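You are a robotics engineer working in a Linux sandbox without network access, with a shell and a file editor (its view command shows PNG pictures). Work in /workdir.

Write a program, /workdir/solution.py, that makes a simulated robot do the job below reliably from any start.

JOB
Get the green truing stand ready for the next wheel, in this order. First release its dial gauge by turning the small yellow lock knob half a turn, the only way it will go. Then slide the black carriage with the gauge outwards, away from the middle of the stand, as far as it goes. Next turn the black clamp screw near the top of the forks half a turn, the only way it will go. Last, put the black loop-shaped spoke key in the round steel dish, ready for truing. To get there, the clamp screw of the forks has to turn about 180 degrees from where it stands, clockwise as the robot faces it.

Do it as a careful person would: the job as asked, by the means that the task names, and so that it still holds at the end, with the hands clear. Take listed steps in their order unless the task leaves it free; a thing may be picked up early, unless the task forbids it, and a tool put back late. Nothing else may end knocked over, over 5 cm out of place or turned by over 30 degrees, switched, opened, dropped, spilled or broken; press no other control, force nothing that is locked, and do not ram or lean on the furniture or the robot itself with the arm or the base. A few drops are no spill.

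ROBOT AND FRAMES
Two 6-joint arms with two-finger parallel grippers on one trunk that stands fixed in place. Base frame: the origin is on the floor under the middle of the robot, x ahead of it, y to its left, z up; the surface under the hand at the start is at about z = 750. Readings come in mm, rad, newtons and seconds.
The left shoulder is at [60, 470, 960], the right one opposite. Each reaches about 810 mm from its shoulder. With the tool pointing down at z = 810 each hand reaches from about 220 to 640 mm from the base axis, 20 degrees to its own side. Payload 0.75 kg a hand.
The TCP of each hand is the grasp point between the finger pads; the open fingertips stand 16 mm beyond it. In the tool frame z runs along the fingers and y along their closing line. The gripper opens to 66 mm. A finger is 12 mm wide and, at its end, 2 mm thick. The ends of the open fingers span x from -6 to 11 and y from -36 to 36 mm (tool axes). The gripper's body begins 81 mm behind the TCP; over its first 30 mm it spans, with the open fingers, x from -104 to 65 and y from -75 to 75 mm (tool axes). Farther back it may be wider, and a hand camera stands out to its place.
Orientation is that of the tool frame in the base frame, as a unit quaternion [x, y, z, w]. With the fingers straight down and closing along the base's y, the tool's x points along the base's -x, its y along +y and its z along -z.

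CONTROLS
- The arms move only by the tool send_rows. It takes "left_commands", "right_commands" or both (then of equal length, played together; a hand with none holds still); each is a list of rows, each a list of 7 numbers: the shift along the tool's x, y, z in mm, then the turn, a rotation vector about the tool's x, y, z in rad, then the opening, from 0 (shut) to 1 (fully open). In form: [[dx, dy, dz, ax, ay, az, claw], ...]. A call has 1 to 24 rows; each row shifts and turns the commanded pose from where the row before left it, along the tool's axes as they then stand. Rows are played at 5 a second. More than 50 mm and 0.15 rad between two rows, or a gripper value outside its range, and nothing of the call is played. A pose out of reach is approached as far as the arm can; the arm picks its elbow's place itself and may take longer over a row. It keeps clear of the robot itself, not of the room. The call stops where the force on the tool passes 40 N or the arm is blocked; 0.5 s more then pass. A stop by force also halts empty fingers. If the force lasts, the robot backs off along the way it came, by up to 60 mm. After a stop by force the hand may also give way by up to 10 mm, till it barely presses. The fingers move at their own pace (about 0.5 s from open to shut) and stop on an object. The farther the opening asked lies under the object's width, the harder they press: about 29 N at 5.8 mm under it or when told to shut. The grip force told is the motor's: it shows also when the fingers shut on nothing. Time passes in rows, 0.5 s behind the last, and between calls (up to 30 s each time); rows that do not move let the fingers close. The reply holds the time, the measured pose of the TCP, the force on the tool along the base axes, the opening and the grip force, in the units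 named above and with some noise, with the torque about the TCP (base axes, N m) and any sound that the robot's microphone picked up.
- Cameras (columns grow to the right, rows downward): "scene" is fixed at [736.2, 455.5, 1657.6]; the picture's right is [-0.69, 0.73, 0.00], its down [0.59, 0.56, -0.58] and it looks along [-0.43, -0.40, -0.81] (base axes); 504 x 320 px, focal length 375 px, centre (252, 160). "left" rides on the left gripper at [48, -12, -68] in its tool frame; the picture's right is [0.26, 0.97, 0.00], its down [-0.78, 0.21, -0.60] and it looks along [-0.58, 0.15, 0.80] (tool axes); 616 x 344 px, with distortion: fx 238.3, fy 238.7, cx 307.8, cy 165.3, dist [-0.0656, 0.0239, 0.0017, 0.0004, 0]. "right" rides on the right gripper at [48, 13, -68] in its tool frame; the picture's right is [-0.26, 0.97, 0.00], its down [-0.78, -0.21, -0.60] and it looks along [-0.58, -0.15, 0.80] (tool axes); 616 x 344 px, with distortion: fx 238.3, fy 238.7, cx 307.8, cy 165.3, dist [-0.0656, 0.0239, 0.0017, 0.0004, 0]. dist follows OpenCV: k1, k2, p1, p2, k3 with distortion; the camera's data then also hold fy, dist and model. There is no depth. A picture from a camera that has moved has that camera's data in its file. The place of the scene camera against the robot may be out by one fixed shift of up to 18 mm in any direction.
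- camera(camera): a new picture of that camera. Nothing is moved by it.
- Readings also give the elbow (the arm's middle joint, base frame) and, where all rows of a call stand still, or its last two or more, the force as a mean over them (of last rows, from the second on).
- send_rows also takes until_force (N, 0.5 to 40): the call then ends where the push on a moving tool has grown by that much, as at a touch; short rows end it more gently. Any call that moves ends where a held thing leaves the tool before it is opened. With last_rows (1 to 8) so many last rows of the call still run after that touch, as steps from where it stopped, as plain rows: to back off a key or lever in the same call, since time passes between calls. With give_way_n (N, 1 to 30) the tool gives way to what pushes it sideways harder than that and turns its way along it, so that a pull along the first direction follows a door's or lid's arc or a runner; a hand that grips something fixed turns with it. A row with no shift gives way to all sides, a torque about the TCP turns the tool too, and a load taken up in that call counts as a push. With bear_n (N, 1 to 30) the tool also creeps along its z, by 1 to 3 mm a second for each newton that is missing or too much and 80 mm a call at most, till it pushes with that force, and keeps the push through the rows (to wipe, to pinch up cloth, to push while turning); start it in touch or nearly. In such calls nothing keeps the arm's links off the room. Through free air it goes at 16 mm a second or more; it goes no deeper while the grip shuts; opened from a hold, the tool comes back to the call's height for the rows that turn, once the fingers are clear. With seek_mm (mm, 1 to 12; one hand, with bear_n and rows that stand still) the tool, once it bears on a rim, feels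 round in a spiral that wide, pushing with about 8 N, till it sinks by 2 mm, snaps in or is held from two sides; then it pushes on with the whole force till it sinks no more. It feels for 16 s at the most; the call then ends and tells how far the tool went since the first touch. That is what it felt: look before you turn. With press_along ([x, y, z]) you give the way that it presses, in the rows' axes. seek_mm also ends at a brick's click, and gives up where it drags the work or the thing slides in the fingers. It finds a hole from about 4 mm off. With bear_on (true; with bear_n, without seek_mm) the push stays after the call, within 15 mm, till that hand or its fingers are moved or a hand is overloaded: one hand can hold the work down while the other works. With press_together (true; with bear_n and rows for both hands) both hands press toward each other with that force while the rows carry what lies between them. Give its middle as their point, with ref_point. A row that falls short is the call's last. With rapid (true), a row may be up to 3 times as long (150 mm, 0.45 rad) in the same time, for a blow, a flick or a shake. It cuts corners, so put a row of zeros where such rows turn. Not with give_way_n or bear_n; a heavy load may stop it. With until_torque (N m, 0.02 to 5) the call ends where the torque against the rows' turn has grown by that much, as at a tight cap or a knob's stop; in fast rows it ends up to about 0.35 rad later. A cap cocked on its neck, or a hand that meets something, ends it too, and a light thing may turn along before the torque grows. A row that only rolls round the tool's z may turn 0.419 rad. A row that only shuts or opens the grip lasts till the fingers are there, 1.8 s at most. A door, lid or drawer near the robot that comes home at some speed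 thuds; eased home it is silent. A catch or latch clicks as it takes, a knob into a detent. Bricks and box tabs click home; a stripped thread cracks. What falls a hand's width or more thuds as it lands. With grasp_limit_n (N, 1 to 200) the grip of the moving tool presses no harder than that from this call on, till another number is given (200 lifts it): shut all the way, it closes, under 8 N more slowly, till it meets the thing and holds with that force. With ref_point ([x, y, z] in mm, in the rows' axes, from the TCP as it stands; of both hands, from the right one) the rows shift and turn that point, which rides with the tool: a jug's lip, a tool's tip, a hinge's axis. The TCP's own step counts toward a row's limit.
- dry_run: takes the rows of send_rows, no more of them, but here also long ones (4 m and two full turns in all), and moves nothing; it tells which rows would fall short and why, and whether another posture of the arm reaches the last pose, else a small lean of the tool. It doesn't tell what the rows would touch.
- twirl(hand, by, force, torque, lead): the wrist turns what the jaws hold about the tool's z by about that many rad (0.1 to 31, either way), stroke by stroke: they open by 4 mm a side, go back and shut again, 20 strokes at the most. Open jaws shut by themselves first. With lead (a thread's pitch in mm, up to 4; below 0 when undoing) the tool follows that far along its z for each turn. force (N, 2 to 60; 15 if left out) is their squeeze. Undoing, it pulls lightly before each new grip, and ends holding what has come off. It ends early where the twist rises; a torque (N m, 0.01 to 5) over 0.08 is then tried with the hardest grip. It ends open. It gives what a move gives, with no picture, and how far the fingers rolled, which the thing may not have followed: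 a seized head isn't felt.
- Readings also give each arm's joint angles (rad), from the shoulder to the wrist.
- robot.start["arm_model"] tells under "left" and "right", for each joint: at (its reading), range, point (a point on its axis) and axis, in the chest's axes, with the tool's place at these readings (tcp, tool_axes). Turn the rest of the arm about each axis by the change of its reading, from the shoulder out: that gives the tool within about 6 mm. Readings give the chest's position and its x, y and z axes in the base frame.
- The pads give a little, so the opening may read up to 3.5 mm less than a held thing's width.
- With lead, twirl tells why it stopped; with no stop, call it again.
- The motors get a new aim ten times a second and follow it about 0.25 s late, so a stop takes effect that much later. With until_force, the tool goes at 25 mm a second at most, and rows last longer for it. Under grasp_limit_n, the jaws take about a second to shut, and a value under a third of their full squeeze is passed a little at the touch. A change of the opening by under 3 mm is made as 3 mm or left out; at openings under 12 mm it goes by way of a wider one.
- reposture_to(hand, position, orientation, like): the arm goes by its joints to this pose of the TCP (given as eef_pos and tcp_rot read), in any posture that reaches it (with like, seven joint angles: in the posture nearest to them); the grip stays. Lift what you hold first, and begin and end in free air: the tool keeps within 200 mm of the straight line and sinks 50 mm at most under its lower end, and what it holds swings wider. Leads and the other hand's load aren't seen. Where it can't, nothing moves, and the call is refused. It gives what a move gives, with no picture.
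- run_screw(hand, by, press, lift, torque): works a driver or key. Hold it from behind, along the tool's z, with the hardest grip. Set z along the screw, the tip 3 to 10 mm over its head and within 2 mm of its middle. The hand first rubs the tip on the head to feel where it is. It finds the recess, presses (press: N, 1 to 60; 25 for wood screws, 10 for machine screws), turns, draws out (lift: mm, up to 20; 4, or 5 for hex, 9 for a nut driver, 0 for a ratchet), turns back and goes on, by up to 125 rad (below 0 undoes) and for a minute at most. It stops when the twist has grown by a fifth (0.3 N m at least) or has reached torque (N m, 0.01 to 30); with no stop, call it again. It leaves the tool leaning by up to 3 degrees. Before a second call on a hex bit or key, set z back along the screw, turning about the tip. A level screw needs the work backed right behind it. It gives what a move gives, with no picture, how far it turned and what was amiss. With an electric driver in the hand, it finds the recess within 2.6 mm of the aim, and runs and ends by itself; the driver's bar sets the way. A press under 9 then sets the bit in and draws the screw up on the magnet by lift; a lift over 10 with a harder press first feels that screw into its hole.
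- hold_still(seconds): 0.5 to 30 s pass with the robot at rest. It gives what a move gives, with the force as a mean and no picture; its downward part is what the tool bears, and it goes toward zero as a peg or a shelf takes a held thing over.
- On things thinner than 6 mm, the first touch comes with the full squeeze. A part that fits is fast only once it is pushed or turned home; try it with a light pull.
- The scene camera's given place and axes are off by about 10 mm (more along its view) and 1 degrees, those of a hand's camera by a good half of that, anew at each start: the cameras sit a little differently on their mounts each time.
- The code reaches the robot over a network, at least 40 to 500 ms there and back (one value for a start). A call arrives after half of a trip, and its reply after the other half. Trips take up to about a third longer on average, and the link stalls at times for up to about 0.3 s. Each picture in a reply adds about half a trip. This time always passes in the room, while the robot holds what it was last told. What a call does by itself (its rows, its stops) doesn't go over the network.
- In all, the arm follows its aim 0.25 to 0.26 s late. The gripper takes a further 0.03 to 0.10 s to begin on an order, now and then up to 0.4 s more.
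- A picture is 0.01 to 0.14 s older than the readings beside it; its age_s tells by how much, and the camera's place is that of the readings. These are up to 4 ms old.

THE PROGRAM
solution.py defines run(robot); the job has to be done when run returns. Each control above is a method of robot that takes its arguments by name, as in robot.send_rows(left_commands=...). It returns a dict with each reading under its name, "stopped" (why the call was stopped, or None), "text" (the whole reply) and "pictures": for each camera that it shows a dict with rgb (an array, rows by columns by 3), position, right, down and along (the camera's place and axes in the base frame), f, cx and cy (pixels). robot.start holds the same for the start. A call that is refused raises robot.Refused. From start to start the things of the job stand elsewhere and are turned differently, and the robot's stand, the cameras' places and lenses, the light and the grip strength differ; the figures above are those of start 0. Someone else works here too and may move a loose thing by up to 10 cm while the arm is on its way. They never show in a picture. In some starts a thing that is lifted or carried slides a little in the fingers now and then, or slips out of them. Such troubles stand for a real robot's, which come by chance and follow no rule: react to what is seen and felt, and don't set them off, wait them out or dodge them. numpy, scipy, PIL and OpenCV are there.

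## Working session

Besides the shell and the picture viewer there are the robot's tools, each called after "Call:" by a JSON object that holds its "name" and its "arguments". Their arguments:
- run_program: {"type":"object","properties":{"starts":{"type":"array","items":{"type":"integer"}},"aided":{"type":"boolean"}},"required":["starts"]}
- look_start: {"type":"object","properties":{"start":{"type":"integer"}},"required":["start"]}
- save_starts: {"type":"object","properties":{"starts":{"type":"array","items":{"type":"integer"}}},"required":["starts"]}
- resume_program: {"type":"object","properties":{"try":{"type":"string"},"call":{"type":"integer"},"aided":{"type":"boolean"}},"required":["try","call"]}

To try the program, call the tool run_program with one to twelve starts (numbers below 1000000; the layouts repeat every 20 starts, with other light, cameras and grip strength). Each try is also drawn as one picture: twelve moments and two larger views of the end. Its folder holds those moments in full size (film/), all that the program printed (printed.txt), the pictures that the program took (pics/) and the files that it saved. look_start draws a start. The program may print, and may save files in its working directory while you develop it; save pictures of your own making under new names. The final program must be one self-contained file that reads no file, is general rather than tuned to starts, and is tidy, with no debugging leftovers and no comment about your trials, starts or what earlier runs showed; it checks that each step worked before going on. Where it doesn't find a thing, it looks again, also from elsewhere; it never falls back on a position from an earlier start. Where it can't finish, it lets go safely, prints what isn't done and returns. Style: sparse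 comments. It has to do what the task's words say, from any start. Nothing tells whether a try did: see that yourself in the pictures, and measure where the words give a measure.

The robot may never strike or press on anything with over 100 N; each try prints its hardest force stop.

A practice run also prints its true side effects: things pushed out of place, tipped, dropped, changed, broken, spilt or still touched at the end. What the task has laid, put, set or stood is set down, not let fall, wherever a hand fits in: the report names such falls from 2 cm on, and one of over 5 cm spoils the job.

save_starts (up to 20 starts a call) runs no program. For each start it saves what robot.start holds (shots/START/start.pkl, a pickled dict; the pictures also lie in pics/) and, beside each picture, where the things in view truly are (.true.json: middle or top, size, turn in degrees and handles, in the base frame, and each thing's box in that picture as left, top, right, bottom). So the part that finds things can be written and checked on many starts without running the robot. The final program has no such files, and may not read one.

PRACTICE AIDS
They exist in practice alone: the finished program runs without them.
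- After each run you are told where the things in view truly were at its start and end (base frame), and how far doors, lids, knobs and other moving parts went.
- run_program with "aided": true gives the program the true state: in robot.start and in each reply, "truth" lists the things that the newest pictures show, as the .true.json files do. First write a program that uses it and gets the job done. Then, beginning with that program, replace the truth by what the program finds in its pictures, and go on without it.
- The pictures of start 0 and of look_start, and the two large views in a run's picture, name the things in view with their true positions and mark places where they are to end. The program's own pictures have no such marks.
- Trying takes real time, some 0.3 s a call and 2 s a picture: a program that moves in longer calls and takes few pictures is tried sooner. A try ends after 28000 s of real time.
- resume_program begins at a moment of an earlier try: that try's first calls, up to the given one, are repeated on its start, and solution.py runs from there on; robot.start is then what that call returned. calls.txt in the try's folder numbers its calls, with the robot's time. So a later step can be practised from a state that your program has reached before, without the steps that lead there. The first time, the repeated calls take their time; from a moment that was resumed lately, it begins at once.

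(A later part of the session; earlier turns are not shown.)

```bash
cd /workdir && sed -n 420,900p solution.py
```

```text
    for place in t + shifts[np.argsort(-match)[:16]]:
        fit = PoseFit(view, solids, R, place, place, 0.6, 5.0)
        x = fit.refine(np.zeros(6), (3, 2, 2), 2.0)
        found.append((fit.pose(x), fit.score(x)))
    return max(found, key=lambda f: f[1])


def finger_mask(view, width, R, t):
    """The pixels that the fingers cover, for a camera at (R, t) in the tool frame."""
    uv = np.stack(np.meshgrid(np.arange(0, view.w, 4), np.arange(0, view.h, 4)), -1) + 1.5
    far = t + 300 * view.rays(uv.reshape(-1, 2)) @ view.R @ R.T
    hit = np.any([f.hides(far, t, 0.8) for f in fingers(width, 90)], 0).reshape(uv.shape[:2])
    return np.kron(hit, np.ones((4, 4), bool))[:view.h, :view.w]


def hull(width, mount):
    """Points of the fingers, the gripper's body and its camera, in the tool frame."""
    blades = [(x, side * (width / 2 + 1.85 + 0.436 * d), TIP_Z - d)
              for d in range(0, 97, 8) for side in (-1, 1) for x in (-2 - 0.3 * d, 3, 7.8 + 0.2 * d)]
    camera = mount[1] + lattice((-10, 10), (-10, 10), (-10, 10)) @ mount[0].T
    return np.vstack([blades, camera, lattice((-32, 32), (-75, 75), (-130, -81)),
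                      lattice((-104, -32), (-22, 22), (-130, -81))])


BENCH = 750.0

# The stand's shape in its own frame: origin on the bench under the plate's middle, the carriage
# sliding outwards along -x, the lock knob pointing along +y.
KNOB = np.array([-69.0, 123.4, 31.0])
WING = np.array([-107.5, -35.0, 190.0])
TRAVEL = 40.0
PLATE = np.array([139.2, 153.4])


def paddle(turn=0.0, slide=0.0):
    x = KNOB[0] - slide
    return box(YELLOW, (x - 11.9, x + 11.9), (116.1, 131), (27.6, 34.4), Y * turn, 1.5)


def carriage(slide=0.0):
    x = KNOB[0] - slide
    return [box(PLAIN, (x - 16.6, x + 16.6), (67, 103.8), (21, 36.2), radius=2.2),
            rod(PLAIN, (x, 110, 31), Y, 3.8, 6), rod(PLAIN, (x, 85.3, 62), Z, 4.9, 26),
            rod(PLAIN, (x, 85.3, 113), Y, 26.9, 8.5, 32)]


def wing(turn=0.0):
    return box(PLAIN, (-115.6, -99.4), (-38.1, -31.9), (174.2, 205.8), X * turn)


@cache
def framework():
    solids = [box(GREEN, (-PLATE[0], PLATE[0]), (-PLATE[1], PLATE[1]), (11, 12.4)),
              box(BRIGHT, (36.1, 127.2), (120.8, 145.1), (12.4, 12.6)),
              box(PLAIN, (-135.1, -34.5), (72.5, 99.5), (12.4, 20.1)),
              box(PLAIN, (-84.1, -65.4), (-54.1, -15.9), (19, 204.1)),
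              box(PLAIN, (64.4, 82.3), (-54.1, -15.9), (19, 204.4)),
              box(PLAIN, (-115.8, -64.7), (-61.9, -8.1), (12.4, 19))]
    for xs, low in (((-65.4, -59.2), 150), ((56.8, 64), 165)):
        solids.append(box(PLAIN, xs, (-56.3, -13.7), (low, 228.7)))
        for side in (-1, 1):
            horn = ((5.2, 228.7), (21.3, 228.7), (21.3, 257.2), (17.9, 257.2), (5.2, 237.6))
            solids.append(Solid(PLAIN, *[[(x, -35 + side * y, z) for y, z in horn] for x in xs]))
    for side in (-1, 1):
        solids.append(rod(PLAIN, (-88.7, -35 + side * 12.7, 172), X, 2.9, 4.7, 12))
        solids.append(rod(PLAIN, (-101, -35 + side * 17.9, 20), Z, 5.5, 0.8, 12))
    return solids


class Thing:
    """Something that rests on the bench, with a frame of its own."""

    def __init__(self, origin, yaw, score=1.0):
        self.score = score
        self.put(origin, yaw)

    def put(self, origin, yaw):
        self.origin, self.yaw, self.axes = np.array([origin[0], origin[1], BENCH]), yaw, rot(Z * yaw)

    def to_base(self, p, R):
        return self.origin + self.axes @ p, self.axes @ R

    def to_own(self, p, R):
        return self.axes.T @ (p - self.origin), self.axes.T @ R


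class Stand(Thing):
    knob = slide = screw = 0.0
    screw_goal = None

    def solids(self, without=()):
        parts = {"knob": [paddle(self.knob, self.slide)], "carriage": carriage(self.slide), "screw": [wing(self.screw)]}
        return framework() + [s for name, part in parts.items() if name not in without for s in part]

    def hides(self, place, eye):
        """Whether a place on the bench lies under or behind the stand."""
        place, eye = (np.array([place, eye]) - self.origin) @ self.axes
        return any(s.hides(place[None] + 4 * Z, eye, 3.0)[0] for s in self.solids())

    def clearance(self, points):
        own = (points - self.origin) @ self.axes
        return min((own @ s.normals.T - s.offsets).max(1).min() - s.radius for s in self.solids())


# The middle line of the spoke key's loop, which rests on its taller steel nose at +x.
LOOP = np.array([(16.3, 5, 5.8), (3, 18.2, 5), (-19.2, 18.4, 3.8), (-24.3, 0, 3.2),
                 (-19.2, -18.4, 3.8), (3, -18.2, 5), (16.3, -5, 5.8)])
DISH_RADIUS, DISH_HEIGHT, DISH_FLOOR = 74.0, 42.0, 13.5


class Key(Thing):
    least_score, least_fit = 0.5, 0.2

    def solids(self):
        return [tube(GREY, a, b, 2.9) for a, b in zip(LOOP, LOOP[1:])] + [box(None, (15, 25), (-7, 7), (0, 12))]


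class Dish(Thing):
    least_score, least_fit = 0.4, 0.48

    def solids(self):
        return [rod(PLAIN, (0, 0, DISH_HEIGHT - 0.5), Z, DISH_RADIUS, 0.5, 48)]

    def clearance(self, points):
        own = points - self.origin
        height = np.clip(own[:, 2], 0, DISH_HEIGHT)
        wall = DISH_RADIUS - 0.3 * (DISH_HEIGHT - height)
        return np.hypot(np.linalg.norm(own[:, :2], axis=1) - wall, own[:, 2] - height).min() - 1


class Plan:
    """A view redrawn as seen from above, on a level plane; rows run along x and columns along y."""

    def __init__(self, view, height, centre, reach, step):
        self.step, self.maps = step, {}
        self.places = self.offsets(reach) + [centre[0], centre[1], BENCH + height]
        uv = view.project(self.places)
        offset = self.places - view.t
        self.seen = view.inside(uv, 1) & (offset @ view.R[:, 2] > 0.5 * np.linalg.norm(offset, axis=-1))
        if view.covered is not None:
            px = np.clip(uv, 0, [view.w - 1, view.h - 1]).astype(int)
            self.seen &= ~view.covered[px[..., 1], px[..., 0]]
        self.rgb = view.sample(uv) + 12

    def offsets(self, reach):
        a = np.arange(-int(reach / self.step), int(reach / self.step) + 1) * self.step
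        return np.stack(np.meshgrid(a, a, [0], indexing="ij"), -1)[:, :, 0]

    def beside(self, values, offset):
        """The values that lie at an offset from each place."""
        M = np.array([[1, 0, -offset[1] / self.step], [0, 1, -offset[0] / self.step]])
        return cv2.warpAffine(values.astype(np.float32), M, values.shape[1::-1])

    def furrow(self, values, reach, n):
        """How clearly each place lies lower than both sides of it along n, up to 1."""
        depth = np.minimum(self.beside(values, reach * n), self.beside(values, -reach * n)) - values
        return np.tanh(np.maximum(depth, -0.05) / 0.15)

    def mean_over(self, values, area):
        return cv2.filter2D(values, -1, area / area.sum(), borderType=cv2.BORDER_CONSTANT)

    def trace(self, marks, yaw=0.0):
        """For each place of a flat shape, the mean of strength(normal) at its marks (strength, point, normal).

        Marks that are out of sight count only a little against it."""
        total = 0
        for strength, point, normal in marks:
            k = int(round((yaw + np.arctan2(normal[1], normal[0])) * 12 / np.pi)) % 24
            if (strength, k) not in self.maps:
                n = rot(Z * k * np.pi / 12)[:2, 0]
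                seen = (self.beside(self.seen, 6 * n) > 0.9) & (self.beside(self.seen, -6 * n) > 0.9)
                self.maps[strength, k] = np.dstack([strength(n) * seen, seen])
            total = total + self.beside(self.maps[strength, k], rot(Z * yaw) @ point)
        return total[..., 0] / (0.65 * total[..., 1] + 0.35 * len(marks))

    def peaks(self, scores, apart, count):
        """The best local maxima (turn, row, column) in a stack of maps, one for each turn of a shape."""
        size = (5, *[int(2 * apart / self.step)] * 2)
        top = (scores == ndimage.maximum_filter(scores, size, mode="wrap")) & (scores > 0.2)
        return np.argwhere(top)[np.argsort(-scores[top])[:count]]


def fit_thing(view, thing, sigma_turn, sigma_shift):
    """Moves a thing to where a view shows it. Returns the camera's pose with the bench level, and the fit."""
    t, R = thing.to_own(view.t, view.R)
    R, t, score = PoseFit(view, thing.solids(), R, t, np.zeros(3), sigma_turn, sigma_shift).solve()
    turn = view.R @ R.T
    yaw = np.arctan2(turn[1, 0] - turn[0, 1], turn[0, 0] + turn[1, 1])
    thing.put(view.t - rot(Z * yaw) @ t, yaw)
    return (*thing.to_base(t, R), score)


def stand_in(view):
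    """The stand as one view shows it, or None."""
    plan = Plan(view, 12, (480, 0), 500, 5.0)
    red, green, blue = np.moveaxis(plan.rgb, -1, 0)
    vote = np.clip((green / red - 0.92) / 0.15, -1, 1) * plan.seen
    guesses = []
    for yaw in np.radians(np.arange(-40, 41, 5)):
        beyond = (np.abs(plan.offsets(260) @ rot(Z * yaw))[..., :2] - PLATE).max(-1)
        fit = plan.mean_over(vote, beyond < 0) - 0.7 * plan.mean_over(vote, np.abs(beyond - 15) < 15)
        guesses.append((fit.max(), yaw, plan.places.reshape(-1, 3)[fit.argmax()]))
    for _, yaw, centre in sorted(guesses, key=lambda g: -g[0])[:6]:
        stand = Stand(centre, yaw)
        if fit_thing(view, stand, 2.5, 10.0)[2] > 0.55:
            return stand
    return None


def loops_in(plan, marks):
    yaws = np.radians(np.arange(0, 360, 7.5))
    fits = np.array([plan.trace(marks, yaw) for yaw in yaws])
    return [Key(plan.places[i, j], yaws[k], fits[k, i, j]) for k, i, j in plan.peaks(fits, 12, 16)]


def wire_marks(strength):
    runs = np.diff(LOOP, axis=0)
    return [(strength, a + share * run, np.cross(run, Z)) for a, run in zip(LOOP, runs) for share in (0.1, 0.5, 0.9)]


def keys_in(view, centre, reach):
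    """Dark grey loops of the key's shape on the bench around a centre, the likeliest first."""
    plan = Plan(view, 4.5, centre, reach + 30, 2.0 if reach > 130 else 1.2)
    red, _, blue = np.moveaxis(np.log(plan.rgb), -1, 0)
    blur = np.clip(3 * np.linalg.norm(view.t - centre) / view.f[0], 6, 10)
    # Shadows keep the bench's red tint; the wire and the bright nose have none.
    wire, nose = partial(plan.furrow, red - 0.45 * blue, blur), partial(plan.furrow, red - blue, 12)
    return loops_in(plan, wire_marks(wire) + [(nose, np.array([x, y, 0]), Y) for x in (21, 25) for y in (-3, 3)])


def shows_key_in(view, dish):
    plan = Plan(view, DISH_FLOOR + 4.5, dish.origin, DISH_RADIUS, 1.5)
    keys = loops_in(plan, wire_marks(partial(plan.furrow, np.log(plan.rgb.mean(-1)), 7)))
    return any(key.score > 0.55 and np.linalg.norm(key.origin - dish.origin) < 45 for key in keys)


def dishes_in(view, centre, reach):
    """Round steel-coloured rims of the dish's size around a centre, the likeliest first."""
    plan = Plan(view, DISH_HEIGHT, centre, reach + 90, 3.0)
    colours = cv2.GaussianBlur(np.log(plan.rgb), (0, 0), 0.7)

    def change(offset):
        return plan.beside(colours, offset) - plan.beside(colours, -offset)

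    def rim(n):
        redder = change(7 * n) @ [1, 0, -1]
        across, along = (np.linalg.norm(change(3 * way), axis=-1) for way in (n, n[::-1] * [-1, 1]))
        strength = (np.clip(redder / 0.2, 0, 1) + np.clip((across - 1.5 * along) / 0.15, 0, 1)) / 2
        return cv2.dilate(strength, np.ones((3, 3)))

    normals = [rot(Z * a)[:, 0] for a in np.arange(48) * np.pi / 24]
    score = cv2.GaussianBlur(plan.trace([(rim, DISH_RADIUS * n, n) for n in normals]), (0, 0), 1.0)
    return [Dish(plan.places[i, j], 0.0, score[i, j]) for _, i, j in plan.peaks(score[None], 30, 3)]


# How far each joint's command must lead it, backwards and forwards, before it moves (rad).
DEAD_BAND = np.array([(-2, 2), (-31, 7), (-3, 5), (-2, 2), (-3, 1), (-2, 2)]) / 1000

PARKING = np.array([290.0, 320.0, 1070.0])
# Beyond this stretch the elbow is so straight that its friction reads as a large force.
EASY_STRETCH = 560.0


class Failed(Exception):
    pass


class Hand:
    """One arm. Poses are true ones: the readings plus the error that the camera has shown."""

    def __init__(self, robot, name):
        self.robot, self.name = robot, name
        self.chain = Chain(robot.start, name)
        self.take(robot.start)
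        self.aim = self.read
        self.claw = 1.0
        self.shift, self.twist = np.zeros(3), np.eye(3)
        self.shoulder, self.home = self.chain.point[1], self.joints
        self.mount = None

    def take(self, reply):
        self.read = (np.array(reply[self.name + "_eef_pos"], float),
                     Rot.from_quat(reply[self.name + "_tcp_rot"]).as_matrix())
        self.joints = np.array(reply[self.name + "_joint angles"], float)
        self.width = float(reply[self.name + "_gripper_width"])
        self.force = np.array(reply[self.name + "_ft_force"], float)
        self.moment = np.array(reply[self.name + "_moment"], float)
        self.reply = reply

    @property
    def pose(self):
        return self.read[0] + self.shift, self.twist @ self.read[1]

    def as_read(self, p, R):
        return p - self.shift, self.twist.T @ R

    def play(self, aims, width=None, step=25.0, turn=0.12, rest=0, **options):
        """Moves the commanded pose through aims, given as readings. Tells whether it was stopped short."""
        if width is not None:
            self.claw = float(np.clip(width / OPEN, 0, 1))
        rows = []
        p, R = self.aim
        for p1, R1 in aims:
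            w = rotvec(R.T @ R1)
            n = max(1, int(np.ceil(max(np.linalg.norm(p1 - p) / step, np.linalg.norm(w) / turn))))
            for k in range(n):
                rows.append([*(rot(w * k / n).T @ R.T @ (p1 - p) / n), *(w / n), self.claw])
            p, R = p1, R1
        rows += [[0, 0, 0, 0, 0, 0, self.claw]] * rest
        self.aim = p, R
        for k in range(0, len(rows), 24):
            commands = {self.name + "_commands": np.array(rows[k:k + 24], float).tolist()}
            self.take(self.robot.send_rows(**commands, **options))
            if self.reply["stopped"] or f"{self.name} hand out of reach" in self.reply["text"]:
                self.aim = self.read
                return True
        return False

    def can_reach(self, *poses):
        rows, (p, R) = [], self.aim
        for pose in poses:
            p1, R1 = self.as_read(*pose)
            rows.append([*(R.T @ (p1 - p)), *rotvec(R.T @ R1), self.claw])
            p, R = p1, R1
        return "fall short" not in self.robot.dry_run(**{self.name + "_commands": np.array(rows).tolist()})["text"]

    def move(self, *poses, **options):
        if self.play([self.as_read(*pose) for pose in poses], **options):
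            raise Failed(f"the {self.name} arm was stopped on its way")

    def grip(self, width):
        self.play([self.aim], width, rest=2)

    def stretch(self, p, R):
        """How far the wrist lies from the shoulder at a pose of the tool."""
        return np.linalg.norm(p - 200 * R[:, 2] - self.shoulder)

    def strained(self):
        """Whether the tool meets real resistance; the elbow's friction reads as a force along the arm."""
        along = unit(self.read[0] - 200 * self.read[1][:, 2] - self.shoulder)
        return np.linalg.norm(np.cross(self.force, along)) > 25 or np.linalg.norm(self.force) > 37.5

    def place_of(self, point):
        p, R = self.pose
        return p + R @ point

    def steer(self, point, target, R, held=False, **options):
        """One step that brings a point of the tool to a target, aiming each joint past its friction.

        A held tool starts afresh from where it is, so that no side load builds up."""
        arm = self.pose[1] @ point
        miss = np.r_[target - self.place_of(point), rotvec(R @ self.pose[1].T)]
        J = self.chain.jacobian(self.joints)
        lag = before = damped_inverse(J) @ gap(self.read, self.aim)
        weight = np.r_[np.ones(3), np.full(3, 80.0 if held else 35.0)]

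        def solve(damping):
            q = self.joints.copy()
            for _ in range(4):
                J, moved = self.chain.jacobian(q), gap(self.chain.fk(self.joints), self.chain.fk(q))
                lever = rot(moved[3:]) @ arm
                moved[:3] += lever - arm
                B = np.vstack([J[:3] + np.cross(J[3:].T, lever).T, J[3:]]) * weight[:, None]
                pull = B.T @ (weight * (miss - moved)) - damping * (q - self.joints)[self.chain.live]
                q[self.chain.live] += np.linalg.solve(B.T @ B + np.diag(damping), pull)
            return (q - self.joints)[self.chain.live]

        need = solve(np.array([30, 30, 30, 30, 30, 9.0]))
        if -0.012 < need[1] < 0.004:
            need = solve(np.array([30, 1e8, 30, 30, 30, 9.0]))
        low, high = DEAD_BAND.T
        if held:
            lag = np.clip(lag, low, high)
        lag = np.where(need > 0.0015, np.maximum(lag, high), np.where(need < -0.0015, np.minimum(lag, low), lag))
        if abs(need[1]) <= 0.0015:
            lag[1] = np.clip(lag[1], -0.012, 0.002)
        aims = []
        for change in (lag, lag + need) if abs(lag[1] - before[1]) > 0.008 else (lag + need,):
            q = self.joints.copy()
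            q[self.chain.live] += change
            step = gap(self.chain.fk(self.joints), self.chain.fk(q))
            aims.append((self.read[0] + step[:3], rot(step[3:]) @ self.read[1]))
        return self.play(aims, step=8.0, turn=0.05, rest=1, **options)

    def settle(self, point, target, R, tol=0.8):
        """Steers until the point is at the target, asking a little less of each further step."""
        for slack in np.arange(1, 3.2, 0.3):
            if (np.linalg.norm(target - self.place_of(point)) < tol * slack
                    and np.linalg.norm(rotvec(R @ self.pose[1].T)) < 0.07):
                return True
            if self.steer(point, target, R):
                break
        return False

    def relax(self):
        self.steer(np.zeros(3), *self.pose, held=True)

    def back_out(self, distance):
        p, R = self.pose
        self.steer(np.zeros(3), p - distance * R[:, 2], R)

    def withdraw(self):
        """Lets go, backs out along the fingers, rises and parks in front of the shoulder."""
        p, R = self.pose
        if p[2] < PARKING[2] - 40:
            self.relax()
            self.grip(self.width + 6)
            self.play([self.as_read(p - 60 * R[:, 2], R)])
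            self.play([self.as_read([*self.pose[0][:2], PARKING[2]], R)])
        goal = self.chain.ik(PARKING * [1, np.sign(self.shoulder[1]), 1], frame(-Z, Y), self.home)
        path = [self.chain.fk(q)[:2] for q in np.linspace(self.joints, goal, 9)[1:]]
        self.play([(np.maximum(p, [-np.inf, -np.inf, PARKING[2]]), R) for p, R in path], OPEN, step=35.0, turn=0.14)
        self.shift, self.twist = np.zeros(3), np.eye(3)
        # Rows that fell short leave the commanded pose uncertain; naming it outright settles that.
        p, R = self.chain.fk(goal)[:2]
        with suppress(self.robot.Refused):
            self.take(self.robot.reposture_to(hand=self.name, position=p.tolist(), like=goal.tolist(),
                                              orientation=Rot.from_matrix(R).as_quat().tolist()))
            self.aim = p, R

    def find_camera(self):
        picture = self.robot.start["pictures"][self.name]
        for attempt in range(4):
            view, (p, R) = View(picture), self.read
            self.mount, score = find_mount(view, self.width, R.T @ view.R, R.T @ (view.t - p))
            if score > 0.64 - 0.04 * attempt:
                return
            self.withdraw()
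            p, R = self.pose
            self.move((p + 50 * attempt * X, R), rest=2)
            picture = self.robot.camera(camera=self.name)["pictures"][self.name]
        raise Failed(f"the {self.name} fingers could not be made out")

    def look(self):
        reply = self.robot.camera(camera=self.name)
        view = View(reply["pictures"][self.name])
        p, R = self.pose
        view.R, view.t = R @ self.mount[0], p + R @ self.mount[1]
        view.covered = finger_mask(view, self.width, *self.mount)
        return view

    def correct(self, t, R):
        """Takes the camera to be truly at this pose."""
        R = R @ self.mount[0].T
        self.shift, self.twist = t - R @ self.mount[1] - self.read[0], R @ self.read[1].T


FINGERTIP = np.array([7.8, 0.0, TIP_Z])


def sight(hand, stand, without=(), wide=False):
    """Corrects the tool's pose by the stand in a new picture, which is returned in the stand's frame."""
    for attempt in range(4):
        if attempt >= 2:
            hand.back_out(20)
        view = hand.look()
        t, R = stand.to_own(view.t, view.R)
        guess = view, stand.solids(without), R, t, stand.to_own(*hand.pose)[0]
        fit = PoseFit(*guess, 3.5, 12.0).solve(200, 8, 3) if wide else PoseFit(*guess, 1.0, 3.0).solve(60, 4)
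        view.R, view.t, score = fit
        if score > (0.5 if wide else 0.42):
            hand.correct(*stand.to_base(view.t, view.R))
            return view
        wide = True
    raise Failed("the stand was lost from view")


def read_turn(hand, stand, part, shape, expected):
    """The turn of a flat grip in degrees; it looks the same every half turn, so the nearest value counts."""
    view = sight(hand, stand, (part,))
    turn, score = best_setting(view, shape, np.radians(np.arange(0, 180, 6)))
    if score < 0.15:
        raise Failed(f"the {part} could not be made out")
    turn = np.degrees(turn)
    turn += 180 * np.round((expected - turn) / 180)
    setattr(stand, part, np.radians(turn))
    return turn


def close_in(hand, stand, point, place, R, stops):
    """Brings a point of the tool along the fingers to a place on the stand, looking at each stop."""
```

```bash
cd /workdir && sed -n 900,1370p solution.py
```

```text
    """Brings a point of the tool along the fingers to a place on the stand, looking at each stop."""
    for out in stops:
        hand.settle(point, *stand.to_base(place - out * R[:, 2], R), tol=1.5)
        sight(hand, stand)
    target, R = stand.to_base(place, R)
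    for _ in range(2):
        if hand.settle(point, target, R):
            return True
        hand.steer(point, target - 16 * R[:, 2], R)
    return False


def lean(rise, roll=0.0):
    """The tool on the knob's side, camera underneath, raised and then rolled about the knob's axis (degrees)."""
    rise = np.radians(rise)
    return rot(Y * np.radians(roll)) @ frame([0, -np.cos(rise), -np.sin(rise)], X)


def before_knob(stand, out, *angles):
    R = lean(*angles)
    return stand.to_base(KNOB - stand.slide * X - out * R[:, 2], R)


def approach_knob(hand, stand, rise):
    hand.move(stand.to_base(KNOB + [0, 130, 230], lean(rise)), before_knob(stand, 130, rise), width=33, rest=2)
    sight(hand, stand, ("knob",), wide=True)
    hand.move(before_knob(stand, 70, rise), rest=2)


def read_knob(hand, stand, expected):
    return read_turn(hand, stand, "knob", lambda a: [paddle(a, stand.slide).across(Y)], expected)


def knob_stroke(hand, stand, rise, first, last, depth, opening):
    """Pinches the knob and rolls the hand about its axis. Returns the knob's turn in degrees."""
    point = FINGERTIP - lean(rise).T @ [0, 0.08 * rise - 0.9, -depth]
    turn, R = np.degrees(stand.knob), lean(rise, first)
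    hand.move(before_knob(stand, 48, rise, first), width=opening, rest=1)
    if close_in(hand, stand, point, KNOB + (0.5 - stand.slide) * X, R, (24, 9)):
        hand.grip(0)
        for roll in np.linspace(first, last, int(np.ceil((last - first) / 6)) + 1)[1:]:
            if hand.width < 3 or hand.strained() or hand.moment @ stand.axes[:, 1] < -1.0:
                break
            here = stand.to_own(hand.place_of(point), R)[0]
            # Leaning on the carriage's inner stop keeps it from sliding before its turn.
            here[0] = KNOB[0] + 2.0
            if hand.steer(point, *stand.to_base(here, lean(rise, roll)), held=True):
                break
        hand.relax()
        hand.grip(opening + 2)
    turn = read_knob(hand, stand, min(turn + 20, 130) if turn > 60 else turn + 45)
    hand.back_out(45)
    return turn


def release_knob(hand, stand):
    """Turns the knob anticlockwise to its stop in short strokes; it lies too low for the hand to roll far.

    Strokes from above take it past upright, strokes from the robot's side lay it over, and a last one
    from above brings it home."""
    top = 21
    rise = next((r for r in (58, 54) if hand.stretch(*before_knob(stand, 0, r, top)) < EASY_STRETCH), 51)
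    approach_knob(hand, stand, rise)
    turn = read_knob(hand, stand, min(np.degrees(stand.knob), 130))
    arc = [(rise, 5), (76, -10), (76, -35), (76, -55)]
    sideways = upright = False
    for _ in range(18):
        before = turn
        if sideways != ((98 if upright else 106) < turn < 154):
            sideways = not sideways
            path = arc if sideways else arc[::-1]
            hand.move(*[before_knob(stand, 75, *angles) for angles in path], rest=2)
            sight(hand, stand, wide=True)
        upright = not sideways and 25 <= turn < 154
        if sideways:
            first = np.clip(turn - 172, -63, -58)
            turn = knob_stroke(hand, stand, 76, first, first + 13 if turn < 113 else -34, 5.5, 29)
        elif upright:
            turn = knob_stroke(hand, stand, rise, np.clip(turn - 65, -20, top - 5), top, 12, 29)
        elif turn < 25:
            turn = knob_stroke(hand, stand, rise, -20, top, 8, 32)
        else:
            turn = knob_stroke(hand, stand, rise, np.clip(turn - 180, -20, -6), max(160 - turn, 0) + 4, 7, 32)
        if turn > 177 or min(before, turn) > 171:
            return
    raise Failed("the lock knob would not turn to its stop")


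def read_slide(hand, stand):
    def shape(slide):
        return [s.across(X) for s in carriage(slide) + [paddle(stand.knob, slide)]]

    view = sight(hand, stand, ("knob", "carriage"))
    stand.slide, score = best_setting(view, shape, np.arange(-2, TRAVEL + 4, 2.0), 0.15)
    if score < 0.2:
        raise Failed("the carriage could not be made out")
    return stand.slide


def pull_carriage(hand, stand, R):
    begin = here = stand.to_own(hand.place_of(FINGERTIP), R)[0]
    to_go, stalled = TRAVEL - stand.slide, 0
    for _ in range(26):
        gone = begin[0] - here[0]
        if hand.steer(FINGERTIP, *stand.to_base(begin - X * np.clip(to_go - 3, gone + 1.5, gone + 7), R)):
            break
        before, here = here, stand.to_own(hand.place_of(FINGERTIP), R)[0]
        stalled = stalled + 1 if before[0] - here[0] < 0.4 else 0
        if stalled >= (2 if gone > to_go - 3 else 4):
            break
    stand.slide += begin[0] - here[0]


def slide_carriage(hand, stand):
    """Pinches the carriage's foot and draws it along the rail until it stops."""
    R = lean(52)
    approach_knob(hand, stand, 52)
    read_slide(hand, stand)
    for _ in range(4):
        place = np.array([KNOB[0] - stand.slide, 98.0, 25.0])
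        hand.move(stand.to_base(place - 60 * R[:, 2], R), width=46)
        if close_in(hand, stand, FINGERTIP, place, R, (35, 15)):
            hand.grip(20)
            if hand.width > 26:
                pull_carriage(hand, stand, R)
            hand.relax()
            hand.grip(46)
        hand.back_out(45)
        if read_slide(hand, stand) > TRAVEL - 1.5:
            return
    raise Failed("the carriage did not reach its outer stop")


def facing_screw(roll):
    """The tool along the screw; while its camera is on top it points a little down, to clear the forearm."""
    dip = 15 * np.clip(1.3 - roll / 90, 0, 1)
    return rot(X * np.radians(roll)) @ rot(Y * np.radians(dip)) @ frame(X, -Y)


def before_screw(stand, out, roll):
    R = facing_screw(roll)
    return stand.to_base(WING - out * R[:, 2], R)


def read_screw(hand, stand, expected):
    return read_turn(hand, stand, "screw", lambda a: [wing(a).across(X)], expected)


def turn_screw(hand, stand):
    """Pinches the wing of the clamp screw and rolls it half a turn clockwise."""
    point = np.array([2.0, 0.0, 9.0])
    hand.move(stand.to_base(WING + [-130, -30, 90], frame([1, 0, -1], Y)),
              *[before_screw(stand, 90, roll) for roll in (180, 120, 60, 0)], width=24, rest=2)
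    sight(hand, stand, ("screw",), wide=True)
    hand.settle(point, *before_screw(stand, 45, 0), tol=2)
    turn = read_screw(hand, stand, np.degrees(stand.screw))
    if stand.screw_goal is None:
        stand.screw_goal = turn + 180
    goal = stand.screw_goal
    roll = 0
    for _ in range(5):
        if abs(turn - goal) < 8:
            return
        hand.move(*[before_screw(stand, 50, r) for r in np.linspace(roll, turn, 4)[1:]], width=24)
        roll = turn
        if close_in(hand, stand, point, WING, facing_screw(turn), (24,)):
            hand.grip(0)
            for aim in np.linspace(turn, goal, int(abs(goal - turn) / 13) + 2)[1:]:
                if not 3 < hand.width < 12:
                    break
                if hand.steer(point, hand.place_of(point), stand.axes @ facing_screw(aim), held=True):
                    break
                roll = aim
                stand.screw = np.radians(roll)
            hand.relax()
            hand.grip(24)
        hand.back_out(40)
        turn = read_screw(hand, stand, roll)
    if abs(turn - goal) >= 8:
        raise Failed("the clamp screw would not make its half turn")


# Where the loop's wire can be pinched, and its direction there, in the key's frame.
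PINCHES = [(np.array([-6, 18.3, 0]), 0.0), (np.array([-6, -18.3, 0]), 0.0), (np.array([-23.5, 0, 0]), np.pi / 2)]
KEY_OPENING = 24.0
PAD_END = np.array([2.9, 0.0, TIP_Z])
CARRY_HEIGHT = DISH_HEIGHT + 18


def bearing(hand, place):
    return np.arctan2(*(place - hand.shoulder)[1::-1])


def wrapped(angle):
    return (angle + np.pi) % (2 * np.pi) - np.pi


class Downward:
    """The fingertips on a place from above. Seen along the heading, the camera rides behind them
    and the tilt (degrees) points them ahead."""

    def __init__(self, place, heading, tilt):
        self.place, self.heading, self.tilt = np.asarray(place, float), heading, tilt
        self.R = rot(Z * heading) @ rot(-Y * np.radians(tilt)) @ frame(-Z, Y)
        self.tip = PAD_END + 5 * np.sign(tilt) * X

    def pose(self, out=0.0):
        return self.place - self.R @ (self.tip + out * Z), self.R

    def awkwardness(self, hand, others):
        """Grows as the hand comes near other things, reaches far out or turns far round."""
        p, R = self.pose()
        points = p + hull(KEY_OPENING + 8, hand.mount) @ R.T
        clearance = min(thing.clearance(points) for thing in others)
        turn = abs(np.degrees(wrapped(self.heading - bearing(hand, self.place))))
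        return (max(20 - clearance, 0) + 3 * max(8 - clearance, 0) + max(hand.stretch(p, R) - EASY_STRETCH + 10, 0)
                + 0.15 * abs(self.tilt) + 0.02 * turn + 2 * max(turn - 105, 0))


def pinching(key, point, heading, tilt):
    along = rot(Z * heading)[:, 0] * -5 * np.sign(tilt)
    return Downward(key.origin + key.axes @ (point + along), key.yaw + heading, tilt)


def holds_key(hand):
    return 1.5 < hand.width < 16


def look_over(hand, stand, place):
    """Brings the camera to where it sees a place on the bench from above, clear of the fingers."""
    heading = bearing(hand, place)
    ahead, nearer = rot(Z * heading)[:, 0], 55 * holds_key(hand)
    options = [Downward([*place[:2], BENCH + height] - (behind - nearer) * ahead, heading, tilt)
               for height, behind, tilt in ((160, 50, 0), (160, 100, 10), (160, 160, 22), (220, 120, 10))]
    for option in sorted(options, key=lambda option: option.awkwardness(hand, [stand])):
        if hand.can_reach(option.pose()):
            return hand.move(option.pose(), rest=2)


def spot(hand, stand, finder, near, reach):
    """Looks for a loose thing around a place; its size and shape also correct the hand's height and tilt."""
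    view = hand.look()
    found = []
    for thing in finder(view, near, reach)[:5]:
        if thing.score > thing.least_score and not stand.hides(thing.origin, view.t):
            *pose, fit = fit_thing(view, thing, np.array([1.5, 1.5, 6.0]), 7.0)
            if fit > thing.least_fit:
                found.append((fit, thing, pose))
    if not found:
        return None
    fit, thing, pose = max(found, key=lambda f: f[0] + f[1].score)
    if fit > 0.42:
        hand.correct(*pose)
    return thing


def search(hand, stand, finder, last_seen=None):
    """Looks for a loose thing where it was last seen, where the scene camera hints, then all over the bench."""
    def places():
        if last_seen is not None:
            yield last_seen
        scene = View(hand.robot.camera(camera="scene")["pictures"]["scene"])
        for thing in finder(scene, np.array([420, 200, BENCH]), 280):
            if (thing.score > 0.3 and not stand.hides(thing.origin, scene.t)
                    and 200 < np.linalg.norm((thing.origin - hand.shoulder)[:2]) < 720):
                yield thing.origin
        for x in range(270, 600, 150):
            for y in range(20, 400, 170):
                place = np.array([x, y, BENCH])
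                if stand.clearance(place[None]) > 25:
                    yield place

    tried = []
    for place in places():
        if any(np.linalg.norm(place - other) < 25 for other in tried):
            continue
        tried.append(place)
        look_over(hand, stand, place)
        thing = spot(hand, stand, finder, place, 170)
        if thing and np.linalg.norm(thing.origin - place) > 50:
            look_over(hand, stand, thing.origin)
            thing = spot(hand, stand, finder, thing.origin, 130)
        if thing:
            return thing
    raise Failed(f"the {'spoke key' if finder is keys_in else 'steel dish'} was not found")


def touch_down(hand, goal, slack=7.0):
    """Lowers the fingertips in small steps until they sink no more. Tells whether that is near the goal."""
    hand.settle(goal.tip, goal.place + 8 * Z, goal.R, tol=1.5)
    heights = [hand.place_of(goal.tip)[2]]
    while len(heights) < 12 and (len(heights) < 3 or heights[-3] - heights[-1] > 1.2):
        stopped = hand.steer(goal.tip, np.array([*goal.place[:2], heights[-1] - 2.5]), goal.R)
        heights.append(hand.place_of(goal.tip)[2])
        if stopped or (hand.force[2] > 17 and heights[-2] - heights[-1] < 1.5):
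            break
    hand.relax()
    return heights[-1] < goal.place[2] + slack


def choose_drop(hand, stand, dish, grasp, heading):
    """How to set the key on the dish's floor, with the hand near its present heading."""
    ahead = bearing(hand, dish.origin)
    options = []
    for short in (0, 10, 20):
        for aim in ahead + np.radians(np.arange(-90, 91, 30)):
            drop = pinching(Key(dish.origin - short * rot(Z * ahead)[:, 0], aim - grasp[1]), *grasp)
            drop.place += DISH_FLOOR * Z
            swing = abs(np.degrees(wrapped(aim - heading)))
            cost = drop.awkwardness(hand, [stand, dish]) + 0.2 * short + 0.02 * swing + max(swing - 100, 0)
            options.append((cost, drop))
    return min(options, key=lambda option: option[0])


def choose_grasp(hand, stand, key, dish):
    """The pinch (point, heading, tilt) that best suits both taking the key and setting it down."""
    def cost(grasp):
        pick = pinching(key, *grasp)
        own = pick.awkwardness(hand, [stand, dish]) + 3 * (grasp[0][1] == 0)
        return own + (choose_drop(hand, stand, dish, grasp, pick.heading)[0] if own < 60 else 1000)

    grasps = [(point, heading + turn, tilt)
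              for point, heading in PINCHES for turn in (0, np.pi) for tilt in range(-20, 31, 10)]
    for grasp in sorted(grasps, key=cost)[:20]:
        pick = pinching(key, *grasp)
        p, R = pick.pose(-10)
        # The margin towards the robot's body covers what a closer look may still change.
        if hand.can_reach(pick.pose(150), (p, R), (p - 14 * unit([*p[:2], 0]), R)):
            return grasp
    raise Failed("the spoke key lies out of reach")


def pick_key(hand, stand, key, grasp):
    """Pinches the key and lifts it a little. Tells whether it is held."""
    goal = pinching(key, *grasp)
    hand.move(goal.pose(150))
    for out in (70, 40):
        hand.settle(goal.tip, goal.place - out * goal.R[:, 2], goal.R, tol=2)
        seen = spot(hand, stand, keys_in, key.origin, 40)
        if not seen or np.linalg.norm(seen.origin - key.origin) > 25 or abs(wrapped(seen.yaw - key.yaw)) > 0.35:
            return False
        key, goal = seen, pinching(seen, *grasp)
    hand.grip(KEY_OPENING)
    if not touch_down(hand, goal):
        return False
    hand.shift[2] += goal.place[2] - hand.place_of(goal.tip)[2]
    hand.grip(0)
    hand.steer(goal.tip, goal.place + 15 * Z, goal.R)
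    return holds_key(hand)


def heading_of(hand):
    side = hand.pose[1][:, 1]
    return np.arctan2(-side[0], side[1])


def carry(hand, goal):
    """Takes the key to just above a goal, low but clear of the dish's rim. Tells whether it is still held."""
    here, heading = hand.place_of(goal.tip), heading_of(hand)
    way, swing = (goal.place - here)[:2], wrapped(goal.heading - heading)
    legs = int(max(np.linalg.norm(way) / 60, abs(swing) / 0.5)) + 1
    for share in np.arange(here[2] > BENCH + CARRY_HEIGHT - 8, legs + 1) / legs:
        if not holds_key(hand):
            break
        stop = Downward([*(here[:2] + share * way), BENCH + CARRY_HEIGHT], heading + share * swing, goal.tilt)
        if hand.steer(stop.tip, stop.place, stop.R):
            raise Failed("the arm was stopped while it carried the key")
    return holds_key(hand)


def lay_key(hand, stand, dish, grasp):
    """Carries the key round the stand, makes sure of the dish's place and sets the key on its floor."""
    own = stand.to_own(hand.place_of(PAD_END), stand.axes)[0]
    if own[1] < PLATE[1] + 70:
        aside = stand.origin + stand.axes @ [own[0], PLATE[1] + 70, 0]
        carry(hand, Downward(aside, heading_of(hand), grasp[2]))
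    for attempt in range(5):
        drop = choose_drop(hand, stand, dish, grasp, heading_of(hand))[1]
        if not carry(hand, drop):
            return
        seen = spot(hand, stand, dishes_in, dish.origin, 120) or search(hand, stand, dishes_in, dish.origin)
        moved = seen.origin - dish.origin
        dish.put(seen.origin, 0.0)
        drop.place += moved
        if np.linalg.norm((hand.place_of(drop.tip) - drop.place)[:2]) < 25:
            if carry(hand, drop) and not touch_down(hand, drop, 12 + 3 * attempt):
                continue
            hand.grip(hand.width + 12)
            return
    raise Failed("the spoke key could not be set down in the dish")


def put_back(hand, goal):
    if holds_key(hand):
        p, R = hand.pose
        hand.move(([*p[:2], BENCH + 175], R), goal.pose(160), goal.pose(40))
        touch_down(hand, goal)


def put_key_in_dish(hand, stand):
    dish_place = key_place = None
    for _ in range(8):
        dish = search(hand, stand, dishes_in, dish_place)
        if shows_key_in(hand.look(), dish):
            return
        key = search(hand, stand, keys_in, key_place)
        if np.linalg.norm(key.origin - dish.origin) < 45:
            return
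        grasp = choose_grasp(hand, stand, key, dish)
        if pick_key(hand, stand, key, grasp):
            try:
                lay_key(hand, stand, dish, grasp)
            except Exception:
                put_back(hand, pinching(key, *grasp))
                raise
        dish_place, key_place = dish.origin, np.array([*hand.pose[0][:2], BENCH])
        hand.withdraw()
    raise Failed("the spoke key would not stay in the fingers")


def find_stand(robot, hands):
    """Places the stand by the scene camera and a hand's camera, and by more pictures if those miss it."""
    views = [View(robot.start["pictures"][name]) for name in ("scene", "right")]
    for attempt in range(3):
        found = [stand for stand in map(stand_in, views) if stand]
        if found:
            return np.mean([stand.origin for stand in found], 0), found[0].yaw
        views = [View(robot.camera(camera="scene")["pictures"]["scene"])]
        for hand in hands:
            hand.withdraw()
            heading = bearing(hand, np.array([450.0 + 100 * attempt, 0, 0]))
            hand.move(Downward(hand.pose[0], heading, 10 * attempt).pose(), rest=2)
            views.append(hand.look())
    raise Failed("the truing stand was not found")


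def run(robot):
    left, right = Hand(robot, "left"), Hand(robot, "right")
    steps = [("release the gauge's lock knob", left, release_knob),
             ("slide the carriage outwards", left, slide_carriage),
             ("turn the clamp screw half a turn", right, turn_screw),
             ("put the spoke key in the dish", left, put_key_in_dish)]
    setbacks = 0
    troubles = Failed, robot.Refused, np.linalg.LinAlgError
    try:
        left.find_camera()
        right.find_camera()
        stand = Stand(*find_stand(robot, (left, right)))
        right.withdraw()
        while steps:
            _, hand, step = steps[0]
            try:
                step(hand, stand)
                steps.pop(0)
                setbacks = 0
            except troubles:
                setbacks += 1
                if setbacks == 3:
                    raise
            finally:
                hand.withdraw()
            if setbacks:
                scene = View(robot.camera(camera="scene")["pictures"]["scene"])
                seen = stand_in(scene)
                if seen and np.linalg.norm(seen.origin - stand.origin) > 35:
                    stand.put(seen.origin, seen.yaw)
    except troubles as why:
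        print(f"Stopped, as {why}. Not done: {'; '.join(text for text, _, _ in steps)}.")
```

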